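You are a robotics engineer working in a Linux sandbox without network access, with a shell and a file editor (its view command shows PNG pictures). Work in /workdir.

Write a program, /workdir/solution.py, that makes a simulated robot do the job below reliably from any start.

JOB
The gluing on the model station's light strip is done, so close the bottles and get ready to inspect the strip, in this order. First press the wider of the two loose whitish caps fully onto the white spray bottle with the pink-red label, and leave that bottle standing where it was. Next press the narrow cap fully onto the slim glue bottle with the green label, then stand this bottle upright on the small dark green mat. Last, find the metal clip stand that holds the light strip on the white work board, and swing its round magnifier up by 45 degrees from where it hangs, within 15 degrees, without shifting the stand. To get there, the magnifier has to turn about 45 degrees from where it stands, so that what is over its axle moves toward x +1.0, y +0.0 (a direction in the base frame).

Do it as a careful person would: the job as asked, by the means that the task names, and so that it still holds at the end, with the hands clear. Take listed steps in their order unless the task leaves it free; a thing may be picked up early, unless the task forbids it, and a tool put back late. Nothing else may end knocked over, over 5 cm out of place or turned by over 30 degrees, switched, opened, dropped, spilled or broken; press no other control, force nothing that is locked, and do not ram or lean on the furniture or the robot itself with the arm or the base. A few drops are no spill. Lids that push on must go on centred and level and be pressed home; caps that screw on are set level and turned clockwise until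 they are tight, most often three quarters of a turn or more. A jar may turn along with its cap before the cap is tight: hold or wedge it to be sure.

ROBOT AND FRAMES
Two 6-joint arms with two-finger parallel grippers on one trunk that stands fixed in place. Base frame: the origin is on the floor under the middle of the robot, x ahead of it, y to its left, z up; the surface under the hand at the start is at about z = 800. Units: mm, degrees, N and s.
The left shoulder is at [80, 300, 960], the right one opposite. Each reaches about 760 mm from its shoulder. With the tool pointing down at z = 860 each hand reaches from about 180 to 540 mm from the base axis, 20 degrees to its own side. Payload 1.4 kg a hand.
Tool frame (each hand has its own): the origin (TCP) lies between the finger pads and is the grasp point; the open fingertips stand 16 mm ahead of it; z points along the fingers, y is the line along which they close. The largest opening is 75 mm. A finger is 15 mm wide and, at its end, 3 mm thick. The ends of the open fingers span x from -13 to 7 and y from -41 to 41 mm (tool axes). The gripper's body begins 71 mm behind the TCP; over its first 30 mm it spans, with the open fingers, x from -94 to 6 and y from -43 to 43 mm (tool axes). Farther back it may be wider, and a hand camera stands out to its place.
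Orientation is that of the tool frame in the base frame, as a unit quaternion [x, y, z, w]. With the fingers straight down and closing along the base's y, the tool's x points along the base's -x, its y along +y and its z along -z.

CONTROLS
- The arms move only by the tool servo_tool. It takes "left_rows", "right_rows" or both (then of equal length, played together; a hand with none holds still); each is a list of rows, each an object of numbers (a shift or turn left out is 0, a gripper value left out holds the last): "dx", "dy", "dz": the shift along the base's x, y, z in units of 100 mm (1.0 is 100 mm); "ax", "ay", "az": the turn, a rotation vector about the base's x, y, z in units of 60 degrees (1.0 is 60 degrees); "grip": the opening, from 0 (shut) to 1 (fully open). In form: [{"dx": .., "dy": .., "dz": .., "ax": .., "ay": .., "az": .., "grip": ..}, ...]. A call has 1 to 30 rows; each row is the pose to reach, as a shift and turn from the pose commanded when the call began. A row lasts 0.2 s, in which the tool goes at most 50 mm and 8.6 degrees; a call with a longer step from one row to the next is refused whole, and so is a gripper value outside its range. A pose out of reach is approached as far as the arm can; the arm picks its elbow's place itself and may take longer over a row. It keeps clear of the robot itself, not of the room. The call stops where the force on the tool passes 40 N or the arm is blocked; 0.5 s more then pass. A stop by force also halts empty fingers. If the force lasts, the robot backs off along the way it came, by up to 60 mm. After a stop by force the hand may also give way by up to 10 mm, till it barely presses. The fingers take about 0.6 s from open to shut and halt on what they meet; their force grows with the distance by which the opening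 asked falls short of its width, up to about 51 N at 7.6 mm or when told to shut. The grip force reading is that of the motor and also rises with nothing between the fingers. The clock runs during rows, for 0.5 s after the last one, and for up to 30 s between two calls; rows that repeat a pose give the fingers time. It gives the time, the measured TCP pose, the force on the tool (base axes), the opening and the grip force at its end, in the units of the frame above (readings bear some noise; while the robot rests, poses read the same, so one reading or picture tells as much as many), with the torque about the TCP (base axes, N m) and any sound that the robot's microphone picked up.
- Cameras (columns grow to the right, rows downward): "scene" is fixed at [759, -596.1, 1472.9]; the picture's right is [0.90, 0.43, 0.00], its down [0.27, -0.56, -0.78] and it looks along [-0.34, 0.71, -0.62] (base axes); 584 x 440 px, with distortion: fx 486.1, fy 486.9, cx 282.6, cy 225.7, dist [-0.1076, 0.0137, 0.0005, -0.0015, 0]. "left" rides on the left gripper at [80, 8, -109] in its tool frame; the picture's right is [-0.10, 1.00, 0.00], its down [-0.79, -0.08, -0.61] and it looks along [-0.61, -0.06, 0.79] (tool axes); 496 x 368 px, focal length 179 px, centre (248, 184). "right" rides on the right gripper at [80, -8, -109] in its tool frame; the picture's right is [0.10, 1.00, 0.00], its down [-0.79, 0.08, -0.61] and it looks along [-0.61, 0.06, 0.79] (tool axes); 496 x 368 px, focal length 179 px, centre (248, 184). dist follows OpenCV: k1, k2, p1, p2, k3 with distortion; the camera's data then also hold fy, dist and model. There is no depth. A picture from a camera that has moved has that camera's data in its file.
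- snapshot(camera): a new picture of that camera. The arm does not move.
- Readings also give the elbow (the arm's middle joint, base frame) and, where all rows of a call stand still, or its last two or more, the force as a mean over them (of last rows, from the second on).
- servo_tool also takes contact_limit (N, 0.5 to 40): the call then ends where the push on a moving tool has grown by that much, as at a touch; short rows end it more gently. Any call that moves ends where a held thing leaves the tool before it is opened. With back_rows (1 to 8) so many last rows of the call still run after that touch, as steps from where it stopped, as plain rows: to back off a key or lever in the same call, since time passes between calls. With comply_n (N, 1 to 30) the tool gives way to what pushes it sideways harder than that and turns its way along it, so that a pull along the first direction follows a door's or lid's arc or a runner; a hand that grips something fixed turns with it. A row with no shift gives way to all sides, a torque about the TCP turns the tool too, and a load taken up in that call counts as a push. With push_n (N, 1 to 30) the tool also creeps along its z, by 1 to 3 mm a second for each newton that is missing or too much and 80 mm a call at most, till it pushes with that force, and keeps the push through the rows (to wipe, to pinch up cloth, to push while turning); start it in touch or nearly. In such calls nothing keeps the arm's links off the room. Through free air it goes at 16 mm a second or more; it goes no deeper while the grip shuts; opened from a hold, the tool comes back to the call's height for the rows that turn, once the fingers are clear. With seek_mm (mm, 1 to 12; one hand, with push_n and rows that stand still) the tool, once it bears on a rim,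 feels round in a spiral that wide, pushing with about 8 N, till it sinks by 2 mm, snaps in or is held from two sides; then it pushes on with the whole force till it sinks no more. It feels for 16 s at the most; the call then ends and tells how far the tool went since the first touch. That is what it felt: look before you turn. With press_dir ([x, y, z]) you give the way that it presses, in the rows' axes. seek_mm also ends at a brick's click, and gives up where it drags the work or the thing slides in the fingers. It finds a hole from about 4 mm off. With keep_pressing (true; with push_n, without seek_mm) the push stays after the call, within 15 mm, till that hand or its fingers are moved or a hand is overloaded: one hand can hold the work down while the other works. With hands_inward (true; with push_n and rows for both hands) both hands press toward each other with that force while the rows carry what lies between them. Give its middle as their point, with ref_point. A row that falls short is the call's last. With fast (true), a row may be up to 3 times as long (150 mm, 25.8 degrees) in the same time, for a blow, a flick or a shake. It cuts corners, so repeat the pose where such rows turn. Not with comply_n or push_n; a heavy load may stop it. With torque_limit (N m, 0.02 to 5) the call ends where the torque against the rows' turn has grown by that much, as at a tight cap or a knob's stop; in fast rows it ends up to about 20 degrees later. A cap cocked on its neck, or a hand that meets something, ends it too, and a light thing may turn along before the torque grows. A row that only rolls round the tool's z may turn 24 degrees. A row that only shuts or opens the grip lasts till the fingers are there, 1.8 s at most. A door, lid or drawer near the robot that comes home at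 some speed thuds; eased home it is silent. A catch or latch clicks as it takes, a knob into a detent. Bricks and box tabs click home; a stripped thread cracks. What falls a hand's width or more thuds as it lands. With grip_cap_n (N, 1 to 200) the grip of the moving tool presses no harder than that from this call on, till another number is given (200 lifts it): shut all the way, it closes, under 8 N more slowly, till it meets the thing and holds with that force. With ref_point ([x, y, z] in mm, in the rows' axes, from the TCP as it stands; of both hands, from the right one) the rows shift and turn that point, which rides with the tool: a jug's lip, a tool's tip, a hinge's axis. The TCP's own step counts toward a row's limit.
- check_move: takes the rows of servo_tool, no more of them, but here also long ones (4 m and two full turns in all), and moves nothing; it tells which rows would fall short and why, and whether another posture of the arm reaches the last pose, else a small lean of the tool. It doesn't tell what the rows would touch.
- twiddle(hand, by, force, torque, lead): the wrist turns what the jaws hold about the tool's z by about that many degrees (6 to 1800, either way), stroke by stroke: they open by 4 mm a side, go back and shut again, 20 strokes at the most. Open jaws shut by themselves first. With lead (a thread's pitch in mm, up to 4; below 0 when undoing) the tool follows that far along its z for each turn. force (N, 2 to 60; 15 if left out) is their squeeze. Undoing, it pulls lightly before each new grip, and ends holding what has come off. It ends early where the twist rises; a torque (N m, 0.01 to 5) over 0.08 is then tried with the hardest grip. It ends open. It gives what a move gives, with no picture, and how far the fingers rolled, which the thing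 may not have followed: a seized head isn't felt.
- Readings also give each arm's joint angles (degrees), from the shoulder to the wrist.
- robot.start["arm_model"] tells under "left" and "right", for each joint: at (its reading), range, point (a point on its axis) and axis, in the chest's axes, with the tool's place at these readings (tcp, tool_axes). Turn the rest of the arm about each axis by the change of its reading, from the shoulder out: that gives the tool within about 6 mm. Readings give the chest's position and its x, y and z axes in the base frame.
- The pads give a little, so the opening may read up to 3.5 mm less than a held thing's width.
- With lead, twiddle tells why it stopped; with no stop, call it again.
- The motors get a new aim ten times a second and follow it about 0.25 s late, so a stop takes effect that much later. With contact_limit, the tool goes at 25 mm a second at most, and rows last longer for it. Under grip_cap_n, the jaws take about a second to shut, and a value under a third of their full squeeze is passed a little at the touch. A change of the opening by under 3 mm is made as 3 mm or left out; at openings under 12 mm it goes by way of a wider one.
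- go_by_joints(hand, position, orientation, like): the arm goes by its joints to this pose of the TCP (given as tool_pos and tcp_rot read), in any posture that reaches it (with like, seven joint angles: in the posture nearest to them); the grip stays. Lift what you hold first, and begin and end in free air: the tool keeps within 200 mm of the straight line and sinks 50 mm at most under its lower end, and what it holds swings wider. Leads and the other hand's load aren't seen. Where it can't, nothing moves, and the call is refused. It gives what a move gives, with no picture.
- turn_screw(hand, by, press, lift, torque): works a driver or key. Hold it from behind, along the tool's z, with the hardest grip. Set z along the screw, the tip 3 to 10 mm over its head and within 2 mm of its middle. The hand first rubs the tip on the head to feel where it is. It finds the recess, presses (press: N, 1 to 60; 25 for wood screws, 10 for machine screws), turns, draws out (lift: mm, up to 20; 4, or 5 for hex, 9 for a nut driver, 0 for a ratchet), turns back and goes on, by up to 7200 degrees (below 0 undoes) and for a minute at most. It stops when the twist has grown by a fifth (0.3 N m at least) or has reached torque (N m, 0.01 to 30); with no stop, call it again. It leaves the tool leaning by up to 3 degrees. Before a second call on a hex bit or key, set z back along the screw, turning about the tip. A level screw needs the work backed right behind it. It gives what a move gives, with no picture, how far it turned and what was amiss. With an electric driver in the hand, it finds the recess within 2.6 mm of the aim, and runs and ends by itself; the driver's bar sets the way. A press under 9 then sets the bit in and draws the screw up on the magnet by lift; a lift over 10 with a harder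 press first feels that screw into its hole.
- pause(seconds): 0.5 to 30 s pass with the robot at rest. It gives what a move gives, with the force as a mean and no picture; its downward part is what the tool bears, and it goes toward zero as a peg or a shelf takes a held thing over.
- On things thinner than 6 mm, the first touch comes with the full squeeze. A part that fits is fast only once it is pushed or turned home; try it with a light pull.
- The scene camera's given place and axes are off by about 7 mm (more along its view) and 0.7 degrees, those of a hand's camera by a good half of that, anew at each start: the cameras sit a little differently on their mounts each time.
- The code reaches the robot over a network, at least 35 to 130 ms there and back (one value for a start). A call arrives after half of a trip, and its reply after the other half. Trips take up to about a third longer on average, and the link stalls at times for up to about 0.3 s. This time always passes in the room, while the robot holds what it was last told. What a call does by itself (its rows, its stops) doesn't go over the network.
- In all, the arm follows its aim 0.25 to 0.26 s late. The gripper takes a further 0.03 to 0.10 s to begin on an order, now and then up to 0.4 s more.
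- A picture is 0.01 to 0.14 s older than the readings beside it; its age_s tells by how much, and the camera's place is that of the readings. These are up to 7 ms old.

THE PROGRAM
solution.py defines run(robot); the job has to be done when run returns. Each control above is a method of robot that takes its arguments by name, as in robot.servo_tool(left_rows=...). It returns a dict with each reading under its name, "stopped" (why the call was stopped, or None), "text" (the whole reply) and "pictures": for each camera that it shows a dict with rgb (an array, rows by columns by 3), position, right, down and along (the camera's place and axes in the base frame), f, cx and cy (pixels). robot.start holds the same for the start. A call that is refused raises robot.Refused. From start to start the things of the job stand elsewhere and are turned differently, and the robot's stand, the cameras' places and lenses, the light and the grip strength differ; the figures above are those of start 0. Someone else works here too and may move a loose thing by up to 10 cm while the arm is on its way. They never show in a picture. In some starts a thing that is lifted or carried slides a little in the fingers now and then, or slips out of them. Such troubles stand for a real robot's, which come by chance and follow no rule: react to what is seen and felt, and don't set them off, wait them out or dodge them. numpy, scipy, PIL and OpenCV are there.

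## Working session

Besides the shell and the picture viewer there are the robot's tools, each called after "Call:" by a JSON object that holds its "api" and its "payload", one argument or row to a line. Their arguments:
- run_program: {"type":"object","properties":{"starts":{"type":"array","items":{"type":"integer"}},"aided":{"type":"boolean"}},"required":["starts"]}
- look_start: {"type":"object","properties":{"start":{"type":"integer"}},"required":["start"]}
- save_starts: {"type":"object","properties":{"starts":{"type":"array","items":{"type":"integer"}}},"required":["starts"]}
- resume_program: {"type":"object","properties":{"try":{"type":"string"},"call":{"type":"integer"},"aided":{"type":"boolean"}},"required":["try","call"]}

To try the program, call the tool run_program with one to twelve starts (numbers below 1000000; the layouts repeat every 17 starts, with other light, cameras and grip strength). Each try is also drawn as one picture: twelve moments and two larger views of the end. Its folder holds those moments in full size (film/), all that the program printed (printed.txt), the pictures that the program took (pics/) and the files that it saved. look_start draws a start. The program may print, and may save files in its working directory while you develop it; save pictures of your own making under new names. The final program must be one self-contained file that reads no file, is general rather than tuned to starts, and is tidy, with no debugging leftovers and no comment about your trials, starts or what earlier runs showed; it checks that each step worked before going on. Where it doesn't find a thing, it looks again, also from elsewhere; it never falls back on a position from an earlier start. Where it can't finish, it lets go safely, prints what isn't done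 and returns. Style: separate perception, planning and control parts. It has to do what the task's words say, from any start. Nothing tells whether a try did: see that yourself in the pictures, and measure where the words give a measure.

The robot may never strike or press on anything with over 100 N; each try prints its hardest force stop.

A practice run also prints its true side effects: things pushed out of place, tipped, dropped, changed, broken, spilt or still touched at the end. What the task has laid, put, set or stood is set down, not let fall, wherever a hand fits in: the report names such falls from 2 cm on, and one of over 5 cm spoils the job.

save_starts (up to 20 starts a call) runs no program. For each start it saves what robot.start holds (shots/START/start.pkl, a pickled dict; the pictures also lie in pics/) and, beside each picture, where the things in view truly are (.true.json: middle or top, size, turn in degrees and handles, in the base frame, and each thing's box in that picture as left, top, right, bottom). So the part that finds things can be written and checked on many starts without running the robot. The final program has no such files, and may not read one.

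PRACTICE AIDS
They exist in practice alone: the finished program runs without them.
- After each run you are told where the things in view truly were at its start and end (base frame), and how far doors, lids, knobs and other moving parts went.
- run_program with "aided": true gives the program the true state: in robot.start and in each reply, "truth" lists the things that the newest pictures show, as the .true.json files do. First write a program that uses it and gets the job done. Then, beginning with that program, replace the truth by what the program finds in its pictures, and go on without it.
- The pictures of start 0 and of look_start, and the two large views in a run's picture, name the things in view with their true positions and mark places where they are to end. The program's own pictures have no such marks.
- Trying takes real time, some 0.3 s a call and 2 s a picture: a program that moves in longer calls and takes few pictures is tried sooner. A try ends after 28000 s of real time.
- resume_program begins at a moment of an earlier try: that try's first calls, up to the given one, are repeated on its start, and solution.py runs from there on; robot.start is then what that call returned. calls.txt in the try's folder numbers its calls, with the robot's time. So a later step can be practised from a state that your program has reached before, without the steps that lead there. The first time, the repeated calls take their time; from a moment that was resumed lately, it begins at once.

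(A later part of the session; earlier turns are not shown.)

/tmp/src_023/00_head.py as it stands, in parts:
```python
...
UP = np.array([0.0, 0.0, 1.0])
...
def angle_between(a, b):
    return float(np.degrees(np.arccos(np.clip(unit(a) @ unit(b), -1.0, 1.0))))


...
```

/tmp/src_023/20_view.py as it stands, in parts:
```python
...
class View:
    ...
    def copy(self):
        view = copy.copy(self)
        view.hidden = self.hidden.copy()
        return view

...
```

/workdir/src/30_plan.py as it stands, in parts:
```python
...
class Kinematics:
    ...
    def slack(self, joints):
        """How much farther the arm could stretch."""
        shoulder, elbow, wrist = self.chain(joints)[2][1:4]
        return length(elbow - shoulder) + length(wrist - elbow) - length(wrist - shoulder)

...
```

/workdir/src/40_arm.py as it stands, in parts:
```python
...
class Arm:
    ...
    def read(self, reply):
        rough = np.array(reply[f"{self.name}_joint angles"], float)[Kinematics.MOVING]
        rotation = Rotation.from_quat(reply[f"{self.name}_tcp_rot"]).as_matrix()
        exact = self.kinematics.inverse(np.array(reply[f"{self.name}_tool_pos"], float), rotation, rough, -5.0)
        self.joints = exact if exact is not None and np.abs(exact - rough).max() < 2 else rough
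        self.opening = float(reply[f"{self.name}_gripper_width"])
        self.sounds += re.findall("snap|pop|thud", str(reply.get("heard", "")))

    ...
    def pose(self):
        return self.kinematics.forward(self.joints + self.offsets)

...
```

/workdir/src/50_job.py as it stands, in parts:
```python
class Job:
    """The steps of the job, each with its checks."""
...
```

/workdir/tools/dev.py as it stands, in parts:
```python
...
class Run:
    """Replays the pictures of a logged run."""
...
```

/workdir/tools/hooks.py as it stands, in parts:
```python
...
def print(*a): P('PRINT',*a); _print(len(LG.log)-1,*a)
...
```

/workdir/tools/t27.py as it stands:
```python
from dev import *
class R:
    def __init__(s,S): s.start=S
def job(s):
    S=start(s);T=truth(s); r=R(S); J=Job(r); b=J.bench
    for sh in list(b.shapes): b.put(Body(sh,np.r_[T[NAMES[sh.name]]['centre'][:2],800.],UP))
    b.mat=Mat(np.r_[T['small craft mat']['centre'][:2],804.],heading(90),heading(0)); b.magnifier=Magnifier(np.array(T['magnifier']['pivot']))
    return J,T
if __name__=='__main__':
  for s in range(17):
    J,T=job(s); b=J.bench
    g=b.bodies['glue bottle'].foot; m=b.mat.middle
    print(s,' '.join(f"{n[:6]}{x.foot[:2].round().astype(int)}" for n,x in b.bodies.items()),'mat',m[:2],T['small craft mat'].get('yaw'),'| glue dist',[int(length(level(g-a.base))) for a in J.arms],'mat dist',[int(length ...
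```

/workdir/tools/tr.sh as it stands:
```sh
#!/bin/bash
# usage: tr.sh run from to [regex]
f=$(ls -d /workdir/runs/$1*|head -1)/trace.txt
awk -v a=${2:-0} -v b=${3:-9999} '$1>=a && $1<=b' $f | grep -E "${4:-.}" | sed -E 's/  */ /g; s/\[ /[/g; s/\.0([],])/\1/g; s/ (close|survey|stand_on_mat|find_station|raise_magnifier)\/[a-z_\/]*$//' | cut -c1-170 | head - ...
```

Call:
{"api": "run_program", "payload": {
  "starts": [20,23,33,27,24,36,38,41,43,44],
  "aided": true
}}

```text
start 20: the program ran to its end; ended at 253 s after 171 calls; force stops 0; side effects: none; picture: runs/024_start20/film.png
truly, at the start (base frame, mm): glue activator bottle middle [384.0, -147.0, 852.0], turned -154.0 degrees; instant glue bottle middle [574.0, 111.0, 847.0], turned 36.0 degrees; small craft mat middle [654.0, -122.0, 803.0], turned -90.0 degrees; magnifier middle [669.0, 35.0, 856.0], turned to -0.2 degrees (shut -5.0, open 95.0); spray cap middle [500.0, -210.0, 814.0], turned -90.0 degrees; activator spray button middle [384.0, -147.0, 915.0], slid to -0.0 (shut 0.0, open 5.0); glue cap middle [490.0, 130.0, 811.0], turned -90.0 degrees; notched model roof middle [670.0, 300.0, 810.0], turned -84.0 degrees; pliers handle middle [744.0, -214.0, 828.0], turned to 34.0 degrees (shut 0.0, open 50.0); spare clamp pin middle [729.0, 119.0, 851.0], turned to -0.0 degrees (shut -50.0, open 50.0); spare-clamp wing nut middle [739.0, 119.0, 863.0], turned to -0.0 degrees (shut -180.0, open 90.0); long-nose pliers middle [782.0, -221.0, 828.0], turned 63.0 degrees; yellow strip lead middle [765.0, -151.0, 881.0]; blue strip lead middle [754.0, -88.0, 846.0]; solder reel middle [801.0, 391.0, 815.0], turned -70.0 degrees; magnifier wing nut middle [725.0, 31.0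, 886.0], turned to 0.0 degrees (shut -180.0, open 90.0)
truly, at the end (base frame, mm): glue activator bottle middle [384.0, -147.0, 852.0], turned -155.0 degrees; instant glue bottle middle [656.0, -125.0, 851.0], turned 15.0 degrees; small craft mat middle [654.0, -122.0, 803.0], turned -90.0 degrees; magnifier middle [693.0, 14.0, 899.0], turned to 34.5 degrees (shut -5.0, open 95.0); spray cap middle [384.0, -147.0, 912.0], turned -77.0 degrees; notched model roof middle [670.0, 300.0, 810.0], turned -84.0 degrees
truly, parts that move: magnifier turns from -5 (shut) to 95 (open) degrees: -0.2 at the start, -0.2 to 34.9 on the way, 34.5 at the end; activator spray button slides from 0 (shut) to 5 (open) mm: -0 at the start, -0 to -0 on the way, -0 at the end; pliers handle turns from 0 (shut) to 50 (open) degrees: 34 at the start, 34 to 34 on the way, 34 at the end; spare clamp pin turns from -50 (shut) to 50 (open) degrees: -0 at the start, -0 to -0 on the way, -0 at the end; spare-clamp wing nut turns from -180 (shut) to 90 (open) degrees: -0 at the start, -0 to -0 on the way, -0 at the end; magnifier wing nut turns from -180 (shut) to 90 (open) degrees: 0 at the start, 0 to 0 on the way, 0 at the end; stand cross bar turns from -60 (shut) to 60 (open) degrees: -0 at the start, -0.3 to -0 on the way, -0.3 at the end; clip wing nut turns from -180 (shut) to 90 (open) degrees: 0 at the start, 0 to 0 on the way, 0 at the end
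170 All done.

start 23: the program ran to its end; ended at 252 s after 181 calls; force stops 0; side effects: none; picture: runs/024_start23/film.png
truly, at the start (base frame, mm): glue activator bottle middle [380.0, -148.0, 852.0], turned -65.0 degrees; instant glue bottle middle [519.0, 170.0, 847.0], turned -138.0 degrees; small craft mat middle [604.0, -122.0, 803.0], turned -90.0 degrees; magnifier middle [619.0, 35.0, 856.0], turned to -0.2 degrees (shut -5.0, open 95.0); spray cap middle [450.0, -210.0, 814.0], turned -90.0 degrees; activator spray button middle [380.0, -148.0, 915.0], slid to -0.0 (shut 0.0, open 5.0); glue cap middle [440.0, 130.0, 811.0], turned -90.0 degrees; notched model roof middle [620.0, 300.0, 810.0], turned -84.0 degrees; model entrance steps middle [580.0, 460.0, 806.0], turned -86.0 degrees; pliers handle middle [694.0, -214.0, 828.0], turned to 34.0 degrees (shut 0.0, open 50.0); spare clamp pin middle [679.0, 119.0, 851.0], turned to -0.0 degrees (shut -50.0, open 50.0); long-nose pliers middle [732.0, -221.0, 828.0], turned 63.0 degrees; spare-clamp wing nut middle [689.0, 119.0, 863.0], turned to -0.0 degrees (shut -180.0, open 90.0); yellow strip lead middle [715.0, -151.0, 881.0]; blue strip lead middle [704.0, -88.0, 846.0]; magnifier wing nut middle [675.0, 31.0, 886.0], turned to 0.0 degrees (shut -180.0, open 90.0)
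truly, at the end (base frame, mm): glue activator bottle middle [380.0, -148.0, 852.0], turned -65.0 degrees; instant glue bottle middle [601.0, -130.0, 851.0], turned -167.0 degrees; small craft mat middle [604.0, -122.0, 803.0], turned -90.0 degrees; magnifier middle [626.0, 30.0, 905.0], turned to 39.3 degrees (shut -5.0, open 95.0); spray cap middle [380.0, -148.0, 912.0], turned -100.0 degrees; notched model roof middle [620.0, 300.0, 810.0], turned -84.0 degrees; glue cap middle [601.0, -130.0, 892.0], turned -109.0 degrees; model wall panel middle [460.0, -750.0, 801.0], turned -90.0 degrees
truly, parts that move: magnifier turns from -5 (shut) to 95 (open) degrees: -0.2 at the start, -0.2 to 39.6 on the way, 39.3 at the end; activator spray button slides from 0 (shut) to 5 (open) mm: -0 at the start, -0 to -0 on the way, -0 at the end; pliers handle turns from 0 (shut) to 50 (open) degrees: 34 at the start, 34 to 34 on the way, 34 at the end; spare clamp pin turns from -50 (shut) to 50 (open) degrees: -0 at the start, -0 to -0 on the way, -0 at the end; spare-clamp wing nut turns from -180 (shut) to 90 (open) degrees: -0 at the start, -0 to -0 on the way, 0 at the end; magnifier wing nut turns from -180 (shut) to 90 (open) degrees: 0 at the start, 0 to 0 on the way, 0 at the end; clip wing nut turns from -180 (shut) to 90 (open) degrees: 0 at the start, 0 to 0 on the way, 0 at the end; clip arm turns from -60 (shut) to 60 (open) degrees: -0 at the start, -0.1 to -0 on the way, -0.1 at the end
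180 All done.

start 33: the program ran to its end; ended at 272 s after 169 calls; force stops 0; side effects: none; picture: runs/024_start33/film.png
truly, at the start (base frame, mm): glue activator bottle middle [477.0, -102.0, 852.0], turned 152.0 degrees; instant glue bottle middle [527.0, 192.0, 847.0], turned 13.0 degrees; small craft mat middle [654.0, -122.0, 803.0], turned -90.0 degrees; magnifier middle [669.0, 35.0, 856.0], turned to -0.2 degrees (shut -5.0, open 95.0); spray cap middle [500.0, -210.0, 814.0], turned -90.0 degrees; glue cap middle [490.0, 130.0, 811.0], turned -90.0 degrees; activator spray button middle [477.0, -102.0, 915.0], slid to -0.0 (shut 0.0, open 5.0); notched model roof middle [670.0, 300.0, 810.0], turned -84.0 degrees; model entrance steps middle [630.0, 460.0, 806.0], turned -86.0 degrees; green circuit board middle [725.0, 402.0, 801.0], turned -98.0 degrees; pliers handle middle [744.0, -214.0, 828.0], turned to 34.0 degrees (shut 0.0, open 50.0); spare-clamp wing nut middle [739.0, 119.0, 863.0], turned to -0.0 degrees (shut -180.0, open 90.0); long-nose pliers middle [782.0, -221.0, 828.0], turned 63.0 degrees; yellow strip lead middle [765.0, -151.0, 881.0]; blue strip lead middle [754.0, -88.0, 846.0]; solder reel middle [801.0, 391.0, 815.0], turned -70.0 degrees
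truly, at the end (base frame, mm): glue activator bottle middle [477.0, -102.0, 852.0], turned 151.0 degrees; instant glue bottle middle [656.0, -123.0, 851.0], turned -17.0 degrees; small craft mat middle [654.0, -122.0, 803.0], turned -90.0 degrees; magnifier middle [675.0, 32.0, 909.0], turned to 43.1 degrees (shut -5.0, open 95.0); spray cap middle [477.0, -102.0, 912.0], turned -78.0 degrees; model entrance steps middle [630.0, 460.0, 806.0], turned -86.0 degrees; notched model roof middle [670.0, 300.0, 810.0], turned -84.0 degrees
truly, parts that move: magnifier turns from -5 (shut) to 95 (open) degrees: -0.2 at the start, -0.3 to 43.1 on the way, 43.1 at the end; activator spray button slides from 0 (shut) to 5 (open) mm: -0 at the start, -0 to -0 on the way, -0 at the end; pliers handle turns from 0 (shut) to 50 (open) degrees: 34 at the start, 34 to 34 on the way, 34 at the end; spare-clamp wing nut turns from -180 (shut) to 90 (open) degrees: -0 at the start, -0 to -0 on the way, -0 at the end; magnifier wing nut turns from -180 (shut) to 90 (open) degrees: 0 at the start, 0 to 0 on the way, 0 at the end; stand cross bar turns from -60 (shut) to 60 (open) degrees: -0 at the start, -0.2 to -0 on the way, -0.2 at the end; clip arm turns from -60 (shut) to 60 (open) degrees: -0 at the start, -0.1 to -0 on the way, -0.1 at the end; spare clamp pin turns from -50 (shut) to 50 (open) degrees: -0 at the start, -0 to -0 on the way, -0 at the end
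168 All done.

start 27: the program ran to its end; ended at 296 s after 205 calls; force stops 0; side effects: none; picture: runs/024_start27/film.png
truly, at the start (base frame, mm): glue activator bottle middle [416.0, 60.0, 852.0], turned 5.0 degrees; instant glue bottle middle [344.0, 225.0, 847.0], turned -177.0 degrees; small craft mat middle [554.0, -72.0, 803.0], turned -90.0 degrees; magnifier middle [569.0, 85.0, 856.0], turned to -0.2 degrees (shut -5.0, open 95.0); glue cap middle [390.0, 180.0, 811.0], turned -90.0 degrees; spray cap middle [400.0, -160.0, 814.0], turned -90.0 degrees; notched model roof middle [570.0, 350.0, 810.0], turned -84.0 degrees; activator spray button middle [416.0, 60.0, 915.0], slid to -0.0 (shut 0.0, open 5.0); model entrance steps middle [530.0, 510.0, 806.0], turned -86.0 degrees; green circuit board middle [625.0, 452.0, 801.0], turned -98.0 degrees; pliers handle middle [644.0, -164.0, 828.0], turned to 34.0 degrees (shut 0.0, open 50.0); long-nose pliers middle [682.0, -171.0, 828.0], turned 63.0 degrees; magnifier wing nut middle [625.0, 81.0, 886.0], turned to 0.0 degrees (shut -180.0, open 90.0); stand cross bar middle [650.0, 97.0, 876.0], turned to -0.0 degrees (shut -60.0, open 60.0); helping-hands stand middle [650.0, 86.0, 851.0], turned -91.0 degrees; yellow strip lead middle [665.0, -101.0, 881.0]
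truly, at the end (base frame, mm): glue activator bottle middle [416.0, 60.0, 852.0], turned 5.0 degrees; instant glue bottle middle [549.0, -69.0, 851.0], turned 173.0 degrees; small craft mat middle [554.0, -72.0, 803.0], turned -90.0 degrees; magnifier middle [577.0, 78.0, 906.0], turned to 40.4 degrees (shut -5.0, open 95.0); model entrance steps middle [530.0, 510.0, 806.0], turned -86.0 degrees; notched model roof middle [570.0, 350.0, 810.0], turned -84.0 degrees; activator spray button middle [416.0, 60.0, 915.0], slid to -0.0 (shut 0.0, open 5.0); spray cap middle [416.0, 60.0, 912.0], turned -67.0 degrees; green circuit board middle [625.0, 452.0, 801.0], turned -98.0 degrees; model wall panel middle [410.0, -700.0, 801.0], turned -90.0 degrees; soldering iron middle [702.0, 535.0, 842.0], turned -90.0 degrees; spare clamp pin middle [633.0, 166.0, 851.0], turned to -0.0 degrees (shut -50.0, open 50.0); glue cap middle [549.0, -69.0, 892.0], turned -145.0 degrees; spare-clamp wing nut middle [643.0, 166.0, 863.0], turned to 0.0 degrees (shut -180.0, open 90.0); sponge middle [290.0, -780.0, 816.0]; solder reel middle [701.0, 441.0, 815.0], turned -70.0 degrees
truly, parts that move: magnifier turns from -5 (shut) to 95 (open) degrees: -0.2 at the start, -0.2 to 40.7 on the way, 40.4 at the end; activator spray button slides from 0 (shut) to 5 (open) mm: -0 at the start, -0 to -0 on the way, -0 at the end; pliers handle turns from 0 (shut) to 50 (open) degrees: 34 at the start, 34 to 34 on the way, 34 at the end; magnifier wing nut turns from -180 (shut) to 90 (open) degrees: 0 at the start, 0 to 0 on the way, 0 at the end; stand cross bar turns from -60 (shut) to 60 (open) degrees: -0 at the start, -0.4 to -0 on the way, -0.4 at the end; clip wing nut turns from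 -180 (shut) to 90 (open) degrees: 0 at the start, 0 to 0 on the way, 0 at the end; clip arm turns from -60 (shut) to 60 (open) degrees: -0 at the start, -0.1 to -0 on the way, -0.1 at the end; crocodile clip turns from 0 (shut) to 26 (open) degrees: -0.1 at the start, -0.1 to -0.1 on the way, -0.1 at the end
204 All done.

start 24: the program ran to its end; ended at 276 s after 184 calls; force stops 0; side effects: none; picture: runs/024_start24/film.png
truly, at the start (base frame, mm): glue activator bottle middle [506.0, 77.0, 852.0], turned 122.0 degrees; instant glue bottle middle [443.0, 177.0, 847.0], turned -102.0 degrees; small craft mat middle [654.0, -22.0, 803.0], turned -90.0 degrees; magnifier middle [669.0, 135.0, 856.0], turned to -0.2 degrees (shut -5.0, open 95.0); glue cap middle [490.0, 230.0, 811.0], turned -90.0 degrees; spray cap middle [500.0, -110.0, 814.0], turned -90.0 degrees; activator spray button middle [506.0, 77.0, 915.0], slid to -0.0 (shut 0.0, open 5.0); notched model roof middle [670.0, 400.0, 810.0], turned -84.0 degrees; spare clamp pin middle [729.0, 219.0, 851.0], turned to -0.0 degrees (shut -50.0, open 50.0); spare-clamp wing nut middle [739.0, 219.0, 863.0], turned to -0.0 degrees (shut -180.0, open 90.0); model entrance steps middle [630.0, 560.0, 806.0], turned -86.0 degrees; magnifier wing nut middle [725.0, 131.0, 886.0], turned to 0.0 degrees (shut -180.0, open 90.0); model wall panel middle [510.0, -650.0, 801.0], turned -90.0 degrees; stand cross bar middle [750.0, 147.0, 876.0], turned to -0.0 degrees (shut -60.0, open 60.0); helping-hands stand middle [750.0, 136.0, 851.0], turned -91.0 degrees; bar wing nut middle [763.0, 154.0, 879.0], turned to -0.0 degrees (shut -180.0, open 90.0)
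truly, at the end (base frame, mm): glue activator bottle middle [506.0, 77.0, 852.0], turned 122.0 degrees; instant glue bottle middle [651.0, -1.0, 851.0], turned -130.0 degrees; small craft mat middle [654.0, -22.0, 803.0], turned -90.0 degrees; magnifier middle [673.0, 127.0, 908.0], turned to 41.7 degrees (shut -5.0, open 95.0); model wall panel middle [510.0, -650.0, 801.0], turned -90.0 degrees; sponge middle [390.0, -730.0, 816.0]; activator spray button middle [506.0, 77.0, 915.0], slid to -0.0 (shut 0.0, open 5.0); spray cap middle [506.0, 77.0, 912.0], turned -74.0 degrees
truly, parts that move: magnifier turns from -5 (shut) to 95 (open) degrees: -0.2 at the start, -0.2 to 41.7 on the way, 41.7 at the end; activator spray button slides from 0 (shut) to 5 (open) mm: -0 at the start, -0 to -0 on the way, -0 at the end; spare clamp pin turns from -50 (shut) to 50 (open) degrees: -0 at the start, -0 to -0 on the way, -0 at the end; spare-clamp wing nut turns from -180 (shut) to 90 (open) degrees: -0 at the start, -0 to -0 on the way, 0 at the end; magnifier wing nut turns from -180 (shut) to 90 (open) degrees: 0 at the start, 0 to 0 on the way, 0 at the end; stand cross bar turns from -60 (shut) to 60 (open) degrees: -0 at the start, -0.2 to -0 on the way, -0.2 at the end; bar wing nut turns from -180 (shut) to 90 (open) degrees: -0 at the start, -0 to -0 on the way, -0 at the end; pliers handle turns from 0 (shut) to 50 (open) degrees: 34 at the start, 34 to 34 on the way, 34 at the end
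134 While trying to stand the glue bottle on the mat: the glue bottle is not where it was seen.
183 All done.

start 36: the program ran to its end; ended at 260 s after 185 calls; force stops 0; side effects: none; picture: runs/024_start36/film.png
truly, at the start (base frame, mm): glue activator bottle middle [342.0, -36.0, 852.0], turned -69.0 degrees; instant glue bottle middle [426.0, 149.0, 847.0], turned 145.0 degrees; small craft mat middle [554.0, -122.0, 803.0], turned -90.0 degrees; magnifier middle [569.0, 35.0, 856.0], turned to -0.2 degrees (shut -5.0, open 95.0); spray cap middle [400.0, -210.0, 814.0], turned -90.0 degrees; glue cap middle [390.0, 130.0, 811.0], turned -90.0 degrees; notched model roof middle [570.0, 300.0, 810.0], turned -84.0 degrees; model entrance steps middle [530.0, 460.0, 806.0], turned -86.0 degrees; green circuit board middle [625.0, 402.0, 801.0], turned -98.0 degrees; pliers handle middle [644.0, -214.0, 828.0], turned to 34.0 degrees (shut 0.0, open 50.0); activator spray button middle [342.0, -36.0, 915.0], slid to -0.0 (shut 0.0, open 5.0); long-nose pliers middle [682.0, -221.0, 828.0], turned 63.0 degrees; spare clamp pin middle [629.0, 119.0, 851.0], turned to -0.0 degrees (shut -50.0, open 50.0); spare-clamp wing nut middle [639.0, 119.0, 863.0], turned to -0.0 degrees (shut -180.0, open 90.0); yellow strip lead middle [665.0, -151.0, 881.0]; blue strip lead middle [654.0, -88.0, 846.0]
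truly, at the end (base frame, mm): glue activator bottle middle [342.0, -36.0, 852.0], turned -69.0 degrees; instant glue bottle middle [548.0, -128.0, 851.0], turned 114.0 degrees; small craft mat middle [554.0, -122.0, 803.0], turned -90.0 degrees; magnifier middle [571.0, 30.0, 905.0], turned to 39.4 degrees (shut -5.0, open 95.0); notched model roof middle [570.0, 300.0, 810.0], turned -84.0 degrees; spray cap middle [342.0, -36.0, 912.0], turned -65.0 degrees; glue cap middle [548.0, -128.0, 892.0], turned -175.0 degrees; model wall panel middle [410.0, -750.0, 801.0], turned -90.0 degrees; pliers handle middle [644.0, -214.0, 828.0], turned to 34.0 degrees (shut 0.0, open 50.0); long-nose pliers middle [682.0, -221.0, 828.0], turned 63.0 degrees; spare clamp pin middle [627.0, 117.0, 851.0], turned to -0.0 degrees (shut -50.0, open 50.0); spare-clamp wing nut middle [637.0, 117.0, 863.0], turned to 0.0 degrees (shut -180.0, open 90.0)
truly, parts that move: magnifier turns from -5 (shut) to 95 (open) degrees: -0.2 at the start, -0.2 to 39.5 on the way, 39.4 at the end; pliers handle turns from 0 (shut) to 50 (open) degrees: 34 at the start, 34 to 34 on the way, 34 at the end; activator spray button slides from 0 (shut) to 5 (open) mm: -0 at the start, -0 to -0 on the way, -0 at the end; spare clamp pin turns from -50 (shut) to 50 (open) degrees: -0 at the start, -0 to -0 on the way, -0 at the end; spare-clamp wing nut turns from -180 (shut) to 90 (open) degrees: -0 at the start, -0 to -0 on the way, 0 at the end; clip arm turns from -60 (shut) to 60 (open) degrees: -0 at the start, -0.1 to -0 on the way, -0.1 at the end; clip wing nut turns from -180 (shut) to 90 (open) degrees: 0 at the start, 0 to 0 on the way, 0 at the end; magnifier wing nut turns from -180 (shut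) to 90 (open) degrees: 0 at the start, 0 to 0 on the way, 0 at the end
184 All done.

start 38: the program ran to its end; ended at 507 s after 249 calls; force stops 0; side effects: glue tipped; picture: runs/024_start38/film.png
truly, at the start (base frame, mm): glue activator bottle middle [385.0, -43.0, 852.0], turned -61.0 degrees; instant glue bottle middle [512.0, 81.0, 847.0], turned 51.0 degrees; small craft mat middle [654.0, -122.0, 803.0], turned -90.0 degrees; magnifier middle [669.0, 35.0, 856.0], turned to -0.2 degrees (shut -5.0, open 95.0); spray cap middle [500.0, -210.0, 814.0], turned -90.0 degrees; glue cap middle [490.0, 130.0, 811.0], turned -90.0 degrees; activator spray button middle [385.0, -43.0, 915.0], slid to -0.0 (shut 0.0, open 5.0); notched model roof middle [670.0, 300.0, 810.0], turned -84.0 degrees; green circuit board middle [725.0, 402.0, 801.0], turned -98.0 degrees; pliers handle middle [744.0, -214.0, 828.0], turned to 34.0 degrees (shut 0.0, open 50.0); spare clamp pin middle [729.0, 119.0, 851.0], turned to -0.0 degrees (shut -50.0, open 50.0); spare-clamp wing nut middle [739.0, 119.0, 863.0], turned to -0.0 degrees (shut -180.0, open 90.0); long-nose pliers middle [782.0, -221.0, 828.0], turned 63.0 degrees; yellow strip lead middle [765.0, -151.0, 881.0]; solder reel middle [801.0, 391.0, 815.0], turned -70.0 degrees; blue strip lead middle [754.0, -88.0, 846.0]
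truly, at the end (base frame, mm): glue activator bottle middle [385.0, -42.0, 852.0], turned -60.0 degrees; instant glue bottle middle [665.0, -105.0, 817.0], turned 153.0 degrees; small craft mat middle [654.0, -122.0, 803.0], turned -90.0 degrees; magnifier middle [669.0, 35.0, 855.0], turned to -0.2 degrees (shut -5.0, open 95.0); model entrance steps middle [630.0, 460.0, 806.0], turned -86.0 degrees; spray cap middle [385.0, -42.0, 912.0], turned -77.0 degrees; notched model roof middle [670.0, 300.0, 810.0], turned -84.0 degrees
truly, parts that move: magnifier turns from -5 (shut) to 95 (open) degrees: -0.2 at the start, -0.2 to -0.2 on the way, -0.2 at the end; activator spray button slides from 0 (shut) to 5 (open) mm: -0 at the start, -0 to -0 on the way, -0 at the end; pliers handle turns from 0 (shut) to 50 (open) degrees: 34 at the start, 34 to 34 on the way, 34 at the end; spare clamp pin turns from -50 (shut) to 50 (open) degrees: -0 at the start, -0 to -0 on the way, -0 at the end; spare-clamp wing nut turns from -180 (shut) to 90 (open) degrees: -0 at the start, -0 to -0 on the way, -0 at the end; magnifier wing nut turns from -180 (shut) to 90 (open) degrees: 0 at the start, 0 to 0 on the way, 0 at the end; stand cross bar turns from -60 (shut) to 60 (open) degrees: -0 at the start, -0 to -0 on the way, -0 at the end; clip wing nut turns from -180 (shut) to 90 (open) degrees: 0 at the start, 0 to 0 on the way, 0 at the end
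140 While trying to stand the glue bottle on the mat: the glue bottle is not where it was seen.
176 While trying to stand the glue bottle on the mat: the glue bottle is not where it was seen.
212 While trying to stand the glue bottle on the mat: the glue bottle is not where it was seen.
248 While trying to stand the glue bottle on the mat: the glue bottle is not where it was seen.
248 Not done: stand the glue bottle on the mat; swing the magnifier up

start 41: the program ran to its end; ended at 397 s after 230 calls; force stops 0; side effects: none; picture: runs/024_start41/film.png
truly, at the start (base frame, mm): glue activator bottle middle [506.0, 77.0, 852.0], turned 122.0 degrees; instant glue bottle middle [443.0, 177.0, 847.0], turned -102.0 degrees; small craft mat middle [654.0, -22.0, 803.0], turned -90.0 degrees; magnifier middle [669.0, 135.0, 856.0], turned to -0.2 degrees (shut -5.0, open 95.0); glue cap middle [490.0, 230.0, 811.0], turned -90.0 degrees; spray cap middle [500.0, -110.0, 814.0], turned -90.0 degrees; activator spray button middle [506.0, 77.0, 915.0], slid to -0.0 (shut 0.0, open 5.0); notched model roof middle [670.0, 400.0, 810.0], turned -84.0 degrees; spare clamp pin middle [729.0, 219.0, 851.0], turned to -0.0 degrees (shut -50.0, open 50.0); spare-clamp wing nut middle [739.0, 219.0, 863.0], turned to -0.0 degrees (shut -180.0, open 90.0); model entrance steps middle [630.0, 560.0, 806.0], turned -86.0 degrees; magnifier wing nut middle [725.0, 131.0, 886.0], turned to 0.0 degrees (shut -180.0, open 90.0); model wall panel middle [510.0, -650.0, 801.0], turned -90.0 degrees; stand cross bar middle [750.0, 147.0, 876.0], turned to -0.0 degrees (shut -60.0, open 60.0); helping-hands stand middle [750.0, 136.0, 851.0], turned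 -91.0 degrees; pliers handle middle [744.0, -114.0, 828.0], turned to 34.0 degrees (shut 0.0, open 50.0)
truly, at the end (base frame, mm): glue activator bottle middle [505.0, 77.0, 852.0], turned 122.0 degrees; instant glue bottle middle [655.0, 0.0, 851.0], turned -127.0 degrees; small craft mat middle [654.0, -22.0, 803.0], turned -90.0 degrees; magnifier middle [680.0, 124.0, 908.0], turned to 41.6 degrees (shut -5.0, open 95.0); model wall panel middle [510.0, -650.0, 801.0], turned -90.0 degrees; spray cap middle [505.0, 77.0, 912.0], turned -72.0 degrees; sponge middle [390.0, -730.0, 816.0]; notched model roof middle [670.0, 400.0, 810.0], turned -84.0 degrees; model entrance steps middle [630.0, 560.0, 806.0], turned -86.0 degrees
truly, parts that move: magnifier turns from -5 (shut) to 95 (open) degrees: -0.2 at the start, -0.2 to 41.6 on the way, 41.6 at the end; activator spray button slides from 0 (shut) to 5 (open) mm: -0 at the start, -0 to -0 on the way, -0 at the end; spare clamp pin turns from -50 (shut) to 50 (open) degrees: -0 at the start, -0 to -0 on the way, -0 at the end; spare-clamp wing nut turns from -180 (shut) to 90 (open) degrees: -0 at the start, -0 to -0 on the way, -0 at the end; magnifier wing nut turns from -180 (shut) to 90 (open) degrees: 0 at the start, 0 to 0 on the way, 0 at the end; stand cross bar turns from -60 (shut) to 60 (open) degrees: -0 at the start, -0.2 to -0 on the way, -0.2 at the end; pliers handle turns from 0 (shut) to 50 (open) degrees: 34 at the start, 34 to 34 on the way, 34 at the end; clip wing nut turns from -180 (shut) to 90 (open) degrees: 0 at the start, 0 to 0 on the way, 0 at the end
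21 While trying to cap the spray bottle: the left hand cannot get at the wide cap.
141 While trying to stand the glue bottle on the mat: the glue bottle is not where it was seen.
153 While trying to stand the glue bottle on the mat: the glue bottle is not where it was seen.
180 While trying to stand the glue bottle on the mat: the glue bottle is not where it was.
229 All done.

start 43: the program ran to its end; ended at 230 s after 130 calls; force stops 0; side effects: none; picture: runs/024_start43/film.png
truly, at the start (base frame, mm): glue activator bottle middle [370.0, -41.0, 852.0], turned 45.0 degrees; instant glue bottle middle [396.0, 194.0, 847.0], turned 10.0 degrees; small craft mat middle [604.0, -72.0, 803.0], turned -90.0 degrees; magnifier middle [619.0, 85.0, 856.0], turned to -0.2 degrees (shut -5.0, open 95.0); glue cap middle [440.0, 180.0, 811.0], turned -90.0 degrees; spray cap middle [450.0, -160.0, 814.0], turned -90.0 degrees; notched model roof middle [620.0, 350.0, 810.0], turned -84.0 degrees; activator spray button middle [370.0, -41.0, 915.0], slid to -0.0 (shut 0.0, open 5.0); model entrance steps middle [580.0, 510.0, 806.0], turned -86.0 degrees; spare clamp pin middle [679.0, 169.0, 851.0], turned to -0.0 degrees (shut -50.0, open 50.0); spare-clamp wing nut middle [689.0, 169.0, 863.0], turned to -0.0 degrees (shut -180.0, open 90.0); green circuit board middle [675.0, 452.0, 801.0], turned -98.0 degrees; pliers handle middle [694.0, -164.0, 828.0], turned to 34.0 degrees (shut 0.0, open 50.0); magnifier wing nut middle [675.0, 81.0, 886.0], turned to 0.0 degrees (shut -180.0, open 90.0); long-nose pliers middle [732.0, -171.0, 828.0], turned 63.0 degrees; stand cross bar middle [700.0, 97.0, 876.0], turned to -0.0 degrees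 (shut -60.0, open 60.0)
truly, at the end (base frame, mm): glue activator bottle middle [369.0, -41.0, 852.0], turned 45.0 degrees; instant glue bottle middle [396.0, 194.0, 847.0], turned 10.0 degrees; small craft mat middle [604.0, -72.0, 803.0], turned -90.0 degrees; magnifier middle [619.0, 85.0, 856.0], turned to -0.2 degrees (shut -5.0, open 95.0); glue cap middle [440.0, 180.0, 811.0], turned -90.0 degrees; model entrance steps middle [580.0, 510.0, 806.0], turned -86.0 degrees; notched model roof middle [620.0, 350.0, 810.0], turned -84.0 degrees; spray cap middle [369.0, -41.0, 912.0], turned -73.0 degrees; model wall panel middle [460.0, -700.0, 801.0], turned -90.0 degrees; green circuit board middle [675.0, 452.0, 801.0], turned -98.0 degrees; sponge middle [340.0, -780.0, 816.0]
truly, parts that move: magnifier turns from -5 (shut) to 95 (open) degrees: -0.2 at the start, -0.2 to -0.2 on the way, -0.2 at the end; activator spray button slides from 0 (shut) to 5 (open) mm: -0 at the start, -0 to -0 on the way, -0 at the end; spare clamp pin turns from -50 (shut) to 50 (open) degrees: -0 at the start, -0 to -0 on the way, -0 at the end; spare-clamp wing nut turns from -180 (shut) to 90 (open) degrees: -0 at the start, -0 to -0 on the way, -0 at the end; pliers handle turns from 0 (shut) to 50 (open) degrees: 34 at the start, 34 to 34 on the way, 34 at the end; magnifier wing nut turns from -180 (shut) to 90 (open) degrees: 0 at the start, 0 to 0 on the way, 0 at the end; stand cross bar turns from -60 (shut) to 60 (open) degrees: -0 at the start, -0 to -0 on the way, -0 at the end; clip wing nut turns from -180 (shut) to 90 (open) degrees: 0 at the start, 0 to 0 on the way, 0 at the end
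72 While trying to cap the glue bottle: the left hand cannot get at the narrow cap.
91 While trying to cap the glue bottle: the narrow cap is not where it was.
110 While trying to cap the glue bottle: the narrow cap is not where it was.
129 While trying to cap the glue bottle: the narrow cap is not where it was.
129 Not done: cap the glue bottle; stand the glue bottle on the mat; swing the magnifier up

start 44: the program ran to its end; ended at 249 s after 172 calls; force stops 0; side effects: none; picture: runs/024_start44/film.png
truly, at the start (base frame, mm): glue activator bottle middle [416.0, 60.0, 852.0], turned 5.0 degrees; instant glue bottle middle [344.0, 225.0, 847.0], turned -177.0 degrees; small craft mat middle [554.0, -72.0, 803.0], turned -90.0 degrees; magnifier middle [569.0, 85.0, 856.0], turned to -0.2 degrees (shut -5.0, open 95.0); glue cap middle [390.0, 180.0, 811.0], turned -90.0 degrees; spray cap middle [400.0, -160.0, 814.0], turned -90.0 degrees; notched model roof middle [570.0, 350.0, 810.0], turned -84.0 degrees; activator spray button middle [416.0, 60.0, 915.0], slid to -0.0 (shut 0.0, open 5.0); model entrance steps middle [530.0, 510.0, 806.0], turned -86.0 degrees; green circuit board middle [625.0, 452.0, 801.0], turned -98.0 degrees; pliers handle middle [644.0, -164.0, 828.0], turned to 34.0 degrees (shut 0.0, open 50.0); long-nose pliers middle [682.0, -171.0, 828.0], turned 63.0 degrees; magnifier wing nut middle [625.0, 81.0, 886.0], turned to 0.0 degrees (shut -180.0, open 90.0); stand cross bar middle [650.0, 97.0, 876.0], turned to -0.0 degrees (shut -60.0, open 60.0); helping-hands stand middle [650.0, 86.0, 851.0], turned -91.0 degrees; yellow strip lead middle [665.0, -101.0, 881.0]
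truly, at the end (base frame, mm): glue activator bottle middle [416.0, 60.0, 852.0], turned 5.0 degrees; instant glue bottle middle [565.0, -70.0, 851.0], turned 140.0 degrees; small craft mat middle [554.0, -72.0, 803.0], turned -90.0 degrees; magnifier middle [575.0, 81.0, 908.0], turned to 42.2 degrees (shut -5.0, open 95.0); model entrance steps middle [530.0, 510.0, 806.0], turned -86.0 degrees; notched model roof middle [570.0, 350.0, 810.0], turned -84.0 degrees; spray cap middle [416.0, 60.0, 912.0], turned -68.0 degrees; green circuit board middle [625.0, 452.0, 801.0], turned -98.0 degrees; model wall panel middle [410.0, -700.0, 801.0], turned -90.0 degrees; soldering iron middle [702.0, 535.0, 842.0], turned -90.0 degrees; spare clamp pin middle [631.0, 167.0, 851.0], turned to -0.0 degrees (shut -50.0, open 50.0); spare-clamp wing nut middle [642.0, 167.0, 863.0], turned to 0.0 degrees (shut -180.0, open 90.0); sponge middle [290.0, -780.0, 816.0]; solder reel middle [701.0, 441.0, 815.0], turned -70.0 degrees; glue cap middle [565.0, -70.0, 892.0], turned -118.0 degrees; pliers handle middle [644.0, -164.0, 828.0], turned to 34.0 degrees (shut 0.0, open 50.0)
truly, parts that move: magnifier turns from -5 (shut) to 95 (open) degrees: -0.2 at the start, -0.2 to 42.2 on the way, 42.2 at the end; activator spray button slides from 0 (shut) to 5 (open) mm: -0 at the start, -0 to -0 on the way, -0 at the end; pliers handle turns from 0 (shut) to 50 (open) degrees: 34 at the start, 34 to 34 on the way, 34 at the end; magnifier wing nut turns from -180 (shut) to 90 (open) degrees: 0 at the start, 0 to 0 on the way, 0 at the end; stand cross bar turns from -60 (shut) to 60 (open) degrees: -0 at the start, -0.3 to -0 on the way, -0.3 at the end; clip wing nut turns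 from -180 (shut) to 90 (open) degrees: 0 at the start, 0 to 0 on the way, 0 at the end; clip arm turns from -60 (shut) to 60 (open) degrees: -0 at the start, -0.1 to -0 on the way, -0.1 at the end; crocodile clip turns from 0 (shut) to 26 (open) degrees: -0.1 at the start, -0.1 to -0.1 on the way, -0.1 at the end
171 All done.
```

```bash
cd /workdir && bash tools/tr.sh 024_start38 108 140 'slide|go|shut|fit glue|PRINT|!!|plan' 60; echo; bash tools/tr.sh 024_start20 140 172 'follow|ring|swing|shut|go' 50
```

```text
108 slide left miss [-0.8 -0.8 -4. ]
109 fit glue bottle [502.2 86.7 802.8] err [-9.8 4.7 2.8] moved [0.1 0.8 1.5] tilt 0.5 q 0.88 seen 1.00 d 173
109 plan carry 10.61 right 45
109 plan carry 10.61 right 45
110 go left [310. 400. 1000.] yaw 20 pitch 20 miss [-0.8 -1.3 2.8] rows 16 t 161.70
111 go right [598. -142.1 965. ] yaw 16 pitch 35 miss [-1.8 0.2 0.3] rows 16 t 165.50
113 go right [464.5 53.8 965. ] yaw 41 pitch 30 miss [-1.1 -0.8 1. ] rows 11 t 168.80
114 fit glue bottle [526.7 80.6 789.8] err [14.7 -1.4 -10.2] moved [6. 3.9 -10.2] tilt 5.0 q 0.63 seen 1.00 d 252
116 go right [524. 79.5 868.2] yaw 27 pitch 45 miss [-1.7 0. 1. ] rows 10 t 172.50
117 fit glue bottle [537.7 89.6 788.9] err [25.7 7.6 -11.1] moved [10.1 8.3 -1.3] tilt 0.1 q 0.71 seen 0.48 d 163
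118 slide right miss [-0.6 -0.4 1.1]
119 fit glue bottle [536.9 87.2 793.8] err [24.9 5.2 -6.2] moved [-0.8 -2.5 4.9] tilt 0.4 q 0.68 seen 0.52 d 143
120 slide right miss [-1.4 -0.5 -5.5]
121 fit glue bottle [537.9 87.1 794.1] err [25.9 5.1 -5.9] moved [1.1 -0. 0.3] tilt 0.0 q 0.64 seen 0.58 d 146
122 slide right miss [-1.7 -0.8 -4.2]
123 fit glue bottle [538.1 87.5 793.9] err [26.1 5.5 -6.1] moved [0.2 0.4 -0.2] tilt 0.3 q 0.63 seen 0.58 d 146
124 slide right miss [-0.4 -0.1 -2.5]
125 fit glue bottle [536.9 87.5 794.1] err [24.9 5.5 -5.9] moved [-1.2 -0. 0.2] tilt 0.5 q 0.63 seen 0.57 d 144
126 shut right w 24.70 f 12.40
127 slide right miss [-2.1 -2. -7.2] glue bottle [534.5 84.4 806.9] w 24.70 ([509, 81, 860], 1)
129 go right [660.9 -130.9 871.4] yaw 16 pitch 45 miss [-1.7 -1.9 -0.1] rows 20 t 189.70
131 slide right miss [-2.4 0. -2.4] glue bottle [659.5 -132. 820.5] w 24.70 ([634, -135, 877], 1)
132 slide right miss [-0. 0.3 1.3] glue bottle [662.2 -131.7 821.3] w 24.70 ([636, -135, 877], 1)
133 slide right miss [-2.9 -1. -2.9] glue bottle [658.9 -133. 814. ] w 24.70 ([633, -135, 870], 1)
134 slide right miss [-1.1 -0.4 0.2] glue bottle [660.9 -132.3 814.1] w 24.70 ([634, -135, 870], 1)
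135 slide right miss [0.3 0.1 2.2] glue bottle [662.6 -131.8 813.1] w 24.70 ([636, -135, 869], 1)
136 slide right miss [-1.2 -0.8 -1. ] glue bottle [661.2 -132.6 810.6] w 24.70 ([635, -135, 866], 1)
138 slide right miss [-0.5 -0.1 -2.8]
139 go right [613. -146. 965.] yaw 16 pitch 35 miss [-2.2 -0.3 -2.4] rows 6 t 200.30
140 fit glue bottle [773.2 -261.7 798.9] err [108.2 -156.7 -0.1] moved [10.3 -4.8 -1.1] tilt 4.8 q 0.18 seen 1.00 d 282
140 PRINT While trying to stand the glue bottle on the mat: the glue bottle is not where it was seen.

140 follow miss [0.5 0.1 3. ] w 75.00 ring -0.20 stand [0. 0. 0.] -91.00 0 pz 0.00 rot [-0. -0.5 -0. ]
141 ring [687.8 36.9 849.9] err [18.8 1.9 -6.1] score 0.89
142 follow miss [-0.2 0.5 2.8] w 75.00 ring -0.20 stand [0. 0. 0.] -91.00 0 pz 0.00 rot [-0.1 -0.4 -0.2]
143 shut left w 59.20 f 10.50
144 follow miss [1.2 2.7 0.5] w 59.20 ring 1.90 stand [2. -1. 0.] -91.00 0 pz 0.00 rot [0.6 -0.2 0.6]
145 follow miss [1.8 2.2 2.6] w 59.20 ring 4.00 stand [4. -3. 1.] -91.00 1 pz 0.00 rot [0.3 -0.7 0.2]
147 follow miss [-0.7 0.4 -7.2] w 75.00 ring 3.90 stand [4. -3. 0.] -91.00 0 pz 0.00 rot [0.4 0.9 -0.2]
148 shut left w 60.00 f 13.70
149 follow miss [-1.6 1.3 1.2] w 60.00 ring 7.90 stand [2. -2. 0.] -90.00 0 pz 0.00 rot [0. 0.6 0.1]
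150 follow miss [1. 1.2 1.8] w 60.20 ring 9.90 stand [6. -3. 0.] -90.00 0 pz 0.00 rot [0.4 -0.7 0.1]
151 follow miss [2.9 0.5 4.7] w 60.20 ring 12.80 stand [11. -5. 0.] -90.00 0 pz 0.00 rot [0.3 -0.9 -0.1]
153 follow miss [-0.8 0.9 -5.4] w 75.00 ring 12.80 stand [11. -6. 0.] -90.00 0 pz 0.00 rot [0.3 0.4 -0.1]
154 shut left w 60.20 f 14.00
155 follow miss [-0.5 -0.1 -0.2] w 60.20 ring 15.70 stand [10. -5. 0.] -89.00 0 pz 0.00 rot [0.2 -0.3 -0. ]
156 follow miss [-0.2 -0. 1.2] w 60.20 ring 19.40 stand [10. -5. 0.] -88.00 0 pz 0.00 rot [0.1 -0.3 0. ]
157 follow miss [2.1 0.6 4.7] w 60.20 ring 22.60 stand [14. -7. 0.] -88.00 0 pz 0.00 rot [0.1 -0.4 0. ]
158 follow miss [4.7 0.6 6.7] w 60.20 ring 25.00 stand [19. -9. 0.] -88.00 0 pz 0.00 rot [-0.1 -1.6 -0.1]
160 follow miss [-1.2 -0.7 -6.7] w 75.00 ring 25.00 stand [19. -9. 0.] -88.00 0 pz 0.00 rot [0.3 0.7 -0. ]
161 shut left w 60.00 f 12.20
162 follow miss [0.1 1.7 0.1] w 60.00 ring 28.30 stand [19. -8. 0.] -88.00 1 pz 0.00 rot [0.5 -0.3 0.1]
163 follow miss [1. 1.3 2.1] w 60.00 ring 32.10 stand [19. -9. 0.] -88.00 1 pz 0.00 rot [0.2 -0.2 0.4]
164 follow miss [1.6 1.6 3.6] w 60.00 ring 33.80 stand [21. -10. 1.] -87.00 2 pz 1.00 rot [-0.1 -0.4 -0.1]
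165 follow miss [1.3 -2.1 5.4] w 60.00 ring 34.90 stand [25. -10. 1.] -85.00 3 pz 1.00 rot [-0.4 -0.8 0.1]
168 follow miss [0.2 -0.2 -6. ] w 75.00 ring 34.50 stand [25. -12. 0.] -85.00 0 pz 0.00 rot [0.2 0.5 0.1]
169 go left [590.4 103.8 980. ] yaw -32 pitch 55 miss [0.2 -0.3 -2.4] rows 7 t 249.10
170 swing 38.00 0.72 true 34.50
171 go left [310. 400. 1000.] yaw 20 pitch 20 miss [-0.9 -0.2 0.5] rows 17 t 253.40
```

```bash
cd /workdir && cat > tools/t31.py <<'E'
import sys; sys.path.insert(0,'/workdir/tools')
from t27 import *
for d in sorted(glob.glob(f'/workdir/runs/{sys.argv[1]}*')):
    r=Run(os.path.basename(d)); J=Job(R(r.log[0][1])); a=J.arms[0]; out=[]
    m=[m for m in r.views if 'swing' in m['tag']]
    if not m: continue
    a.offsets=m[-1]['offsets']; s0=None
    for k,(tag,rep) in enumerate(r.log):
        if 'swing' in tag and 'left_joint angles' in rep:
            a.read(rep); T={t['name']:t for t in rep.get('truth') or []}
            st=T.get('helping-hands stand'); 
            if st and s0 is None: s0=np.array(st['centre'])
            if a.opening<62 and st:
                out.append((k,angle_between(a.pose[1][:,2],-UP),a.kinematics.slack(a.joints),a.joints.copy(),T['magnifier']['now'],np.array(st['centre'])-s0,st['yaw'],st['tilt']))
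    print(r.name,'off',a.offsets[3:],'n',len(out),'slack min %.0f'%min(o[2] for o in out),'end',out[-1][4:])
    if len(sys.argv)>2:
        for o in out: print('   %d pitch %.0f slack %.0f'%o[:3],o[3].round(0),*o[4:])
E
python tools/t31.py 024_start20 v; python tools/t31.py 024_start33 v; python tools/t31.py 02[34]
```

```text
024_start20 off [-2.86  2.3  -0.44] n 17 slack min 10 end (34.9, array([ 25., -10.,   1.]), -85.0, 3)
   143 pitch 60 slack 31 [ 19.  65.  54.   6.  70. -10.] -0.2 [0. 0. 0.] -91.0 0
   144 pitch 57 slack 22 [ 19.  67.  47.  14.  70. -10.] 1.9 [ 2. -1.  0.] -91.0 0
   145 pitch 54 slack 11 [19. 70. 38. 23. 69. -9.] 4.0 [ 4. -3.  1.] -91.0 1
   148 pitch 64 slack 41 [18. 63. 60. -1. 66. -6.] 3.9 [ 4. -3.  0.] -90.0 0
   149 pitch 60 slack 32 [18. 64. 55.  7. 65. -5.] 7.9 [ 2. -2.  0.] -90.0 0
   150 pitch 58 slack 23 [17. 65. 48. 14. 65. -5.] 9.9 [ 6. -3.  0.] -90.0 0
   151 pitch 56 slack 10 [17. 69. 37. 24. 64. -4.] 12.8 [11. -5.  0.] -90.0 0
   154 pitch 69 slack 51 [ 17.  60.  65. -10.  63.   3.] 12.8 [11. -5.  0.] -89.0 0
   155 pitch 66 slack 44 [17. 61. 61. -3. 63.  3.] 15.7 [10. -5.  0.] -89.0 0
   156 pitch 64 slack 34 [16. 62. 55.  5. 62.  4.] 19.4 [10. -5.  0.] -88.0 0
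   157 pitch 61 slack 21 [16. 65. 47. 14. 62.  5.] 22.6 [14. -7.  0.] -88.0 0
   158 pitch 59 slack 10 [16. 68. 36. 23. 61.  5.] 25.0 [19. -9.  0.] -88.0 0
   161 pitch 73 slack 53 [ 16.  59.  66. -14.  63.  13.] 25.0 [20. -8.  1.] -88.0 1
   162 pitch 70 slack 45 [16. 59. 62. -7. 63. 14.] 28.3 [19. -8.  0.] -88.0 1
   163 pitch 67 slack 34 [16. 61. 56.  2. 63. 15.] 32.1 [19. -9.  0.] -88.0 1
   164 pitch 65 slack 22 [15. 63. 47. 10. 62. 15.] 33.8 [ 21. -10.   1.] -87.0 2
   165 pitch 63 slack 11 [16. 67. 37. 19. 62. 17.] 34.9 [ 25. -10.   1.] -85.0 3
024_start33 off [ 1.88  1.82 -0.16] n 16 slack min 13 end (43.0, array([4., 0., 0.]), -90.0, 0)
   144 pitch 58 slack 49 [ 20.  59.  64.  -1.  71. -11.] -0.3 [1. 0. 0.] -92.0 0
   145 pitch 55 slack 38 [ 20.  60.  58.   7.  71. -10.] 2.1 [1. 0. 0.] -92.0 0
   146 pitch 53 slack 28 [19. 62. 52. 14. 70. -9.] 5.9 [1. 0. 0.] -92.0 0
   147 pitch 50 slack 16 [19. 65. 43. 24. 69. -8.] 9.8 [ 0. -1.  0.] -92.0 0
   150 pitch 65 slack 69 [ 18.  56.  73. -14.  66.  -3.] 9.8 [0. 0. 0.] -90.0 0
   151 pitch 62 slack 60 [18. 56. 70. -6. 66. -2.] 13.2 [-2.  0.  0.] -90.0 0
   152 pitch 59 slack 50 [18. 57. 65.  0. 65. -2.] 15.5 [-1.  0.  0.] -90.0 1
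   153 pitch 57 slack 38 [18. 59. 58.  8. 64. -1.] 19.5 [1. 0. 0.] -90.0 0
   154 pitch 54 slack 26 [17. 61. 50. 17. 63. -0.] 23.1 [1. 0. 0.] -90.0 0
   155 pitch 52 slack 14 [17. 65. 41. 26. 63.  1.] 26.4 [1. 0. 0.] -90.0 0
   158 pitch 68 slack 72 [ 17.  54.  75. -17.  64.   9.] 26.2 [2. 0. 0.] -91.0 0
   159 pitch 65 slack 64 [ 17.  54.  71. -10.  64.   9.] 28.9 [0. 1. 0.] -90.0 0
   160 pitch 63 slack 51 [17. 55. 65. -2. 63. 11.] 31.8 [1. 1. 1.] -90.0 1
   161 pitch 60 slack 40 [17. 57. 59.  5. 63. 12.] 36.0 [3. 0. 0.] -90.0 0
   162 pitch 58 slack 27 [16. 60. 51. 13. 62. 12.] 39.3 [3. 0. 0.] -90.0 0
   163 pitch 55 slack 13 [16. 64. 39. 24. 61. 13.] 43.0 [4. 0. 0.] -90.0 0
023_start19 off [2.06 0.22 2.08] n 15 slack min 7 end (39.0, array([2., 1., 1.]), -88.0, 1)
023_start24 off [-1.12  0.22 -2.26] n 16 slack min 11 end (40.5, array([7., 0., 0.]), -85.0, 0)
023_start26 off [ 1.85 -0.64 -1.68] n 15 slack min 11 end (41.2, array([0., 2., 0.]), -87.0, 0)
023_start29 off [ 2.53 -0.93  2.73] n 15 slack min 9 end (44.9, array([ 4., -1.,  0.]), -91.0, 0)
023_start30 off [ 1.8  -1.93 -0.74] n 15 slack min 14 end (44.7, array([1., 0., 0.]), -90.0, 0)
023_start31 off [-0.27  2.03 -0.14] n 15 slack min 10 end (43.3, array([ 5., -2.,  1.]), -90.0, 1)
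023_start32 off [ 0.42 -0.22  0.95] n 16 slack min 10 end (43.8, array([4., 1., 0.]), -90.0, 0)
023_start35 off [2.4  2.39 2.09] n 15 slack min 14 end (41.5, array([ 8., -3.,  0.]), -90.0, 1)
024_start20 off [-2.86  2.3  -0.44] n 17 slack min 10 end (34.9, array([ 25., -10.,   1.]), -85.0, 3)
024_start23 off [ 0.93 -0.39  2.02] n 15 slack min 14 end (39.6, array([ 7., -2.,  1.]), -89.0, 2)
024_start24 off [-1.27  0.69 -1.64] n 16 slack min 12 end (41.7, array([ 3., -1.,  0.]), -86.0, 0)
024_start27 off [ 2.46 -0.57  0.35] n 15 slack min 14 end (40.7, array([ 8., -2.,  0.]), -88.0, 1)
024_start33 off [ 1.88  1.82 -0.16] n 16 slack min 13 end (43.0, array([4., 0., 0.]), -90.0, 0)
024_start36 off [ 2.41 -0.43  1.65] n 15 slack min 13 end (39.5, array([ 2., -1.,  0.]), -89.0, 1)
024_start41 off [-1.6   1.49 -1.63] n 16 slack min 8 end (41.6, array([9., 0., 0.]), -84.0, 0)
024_start44 off [ 2.46 -0.48  1.03] n 15 slack min 14 end (42.2, array([ 5., -1.,  0.]), -89.0, 1)
```

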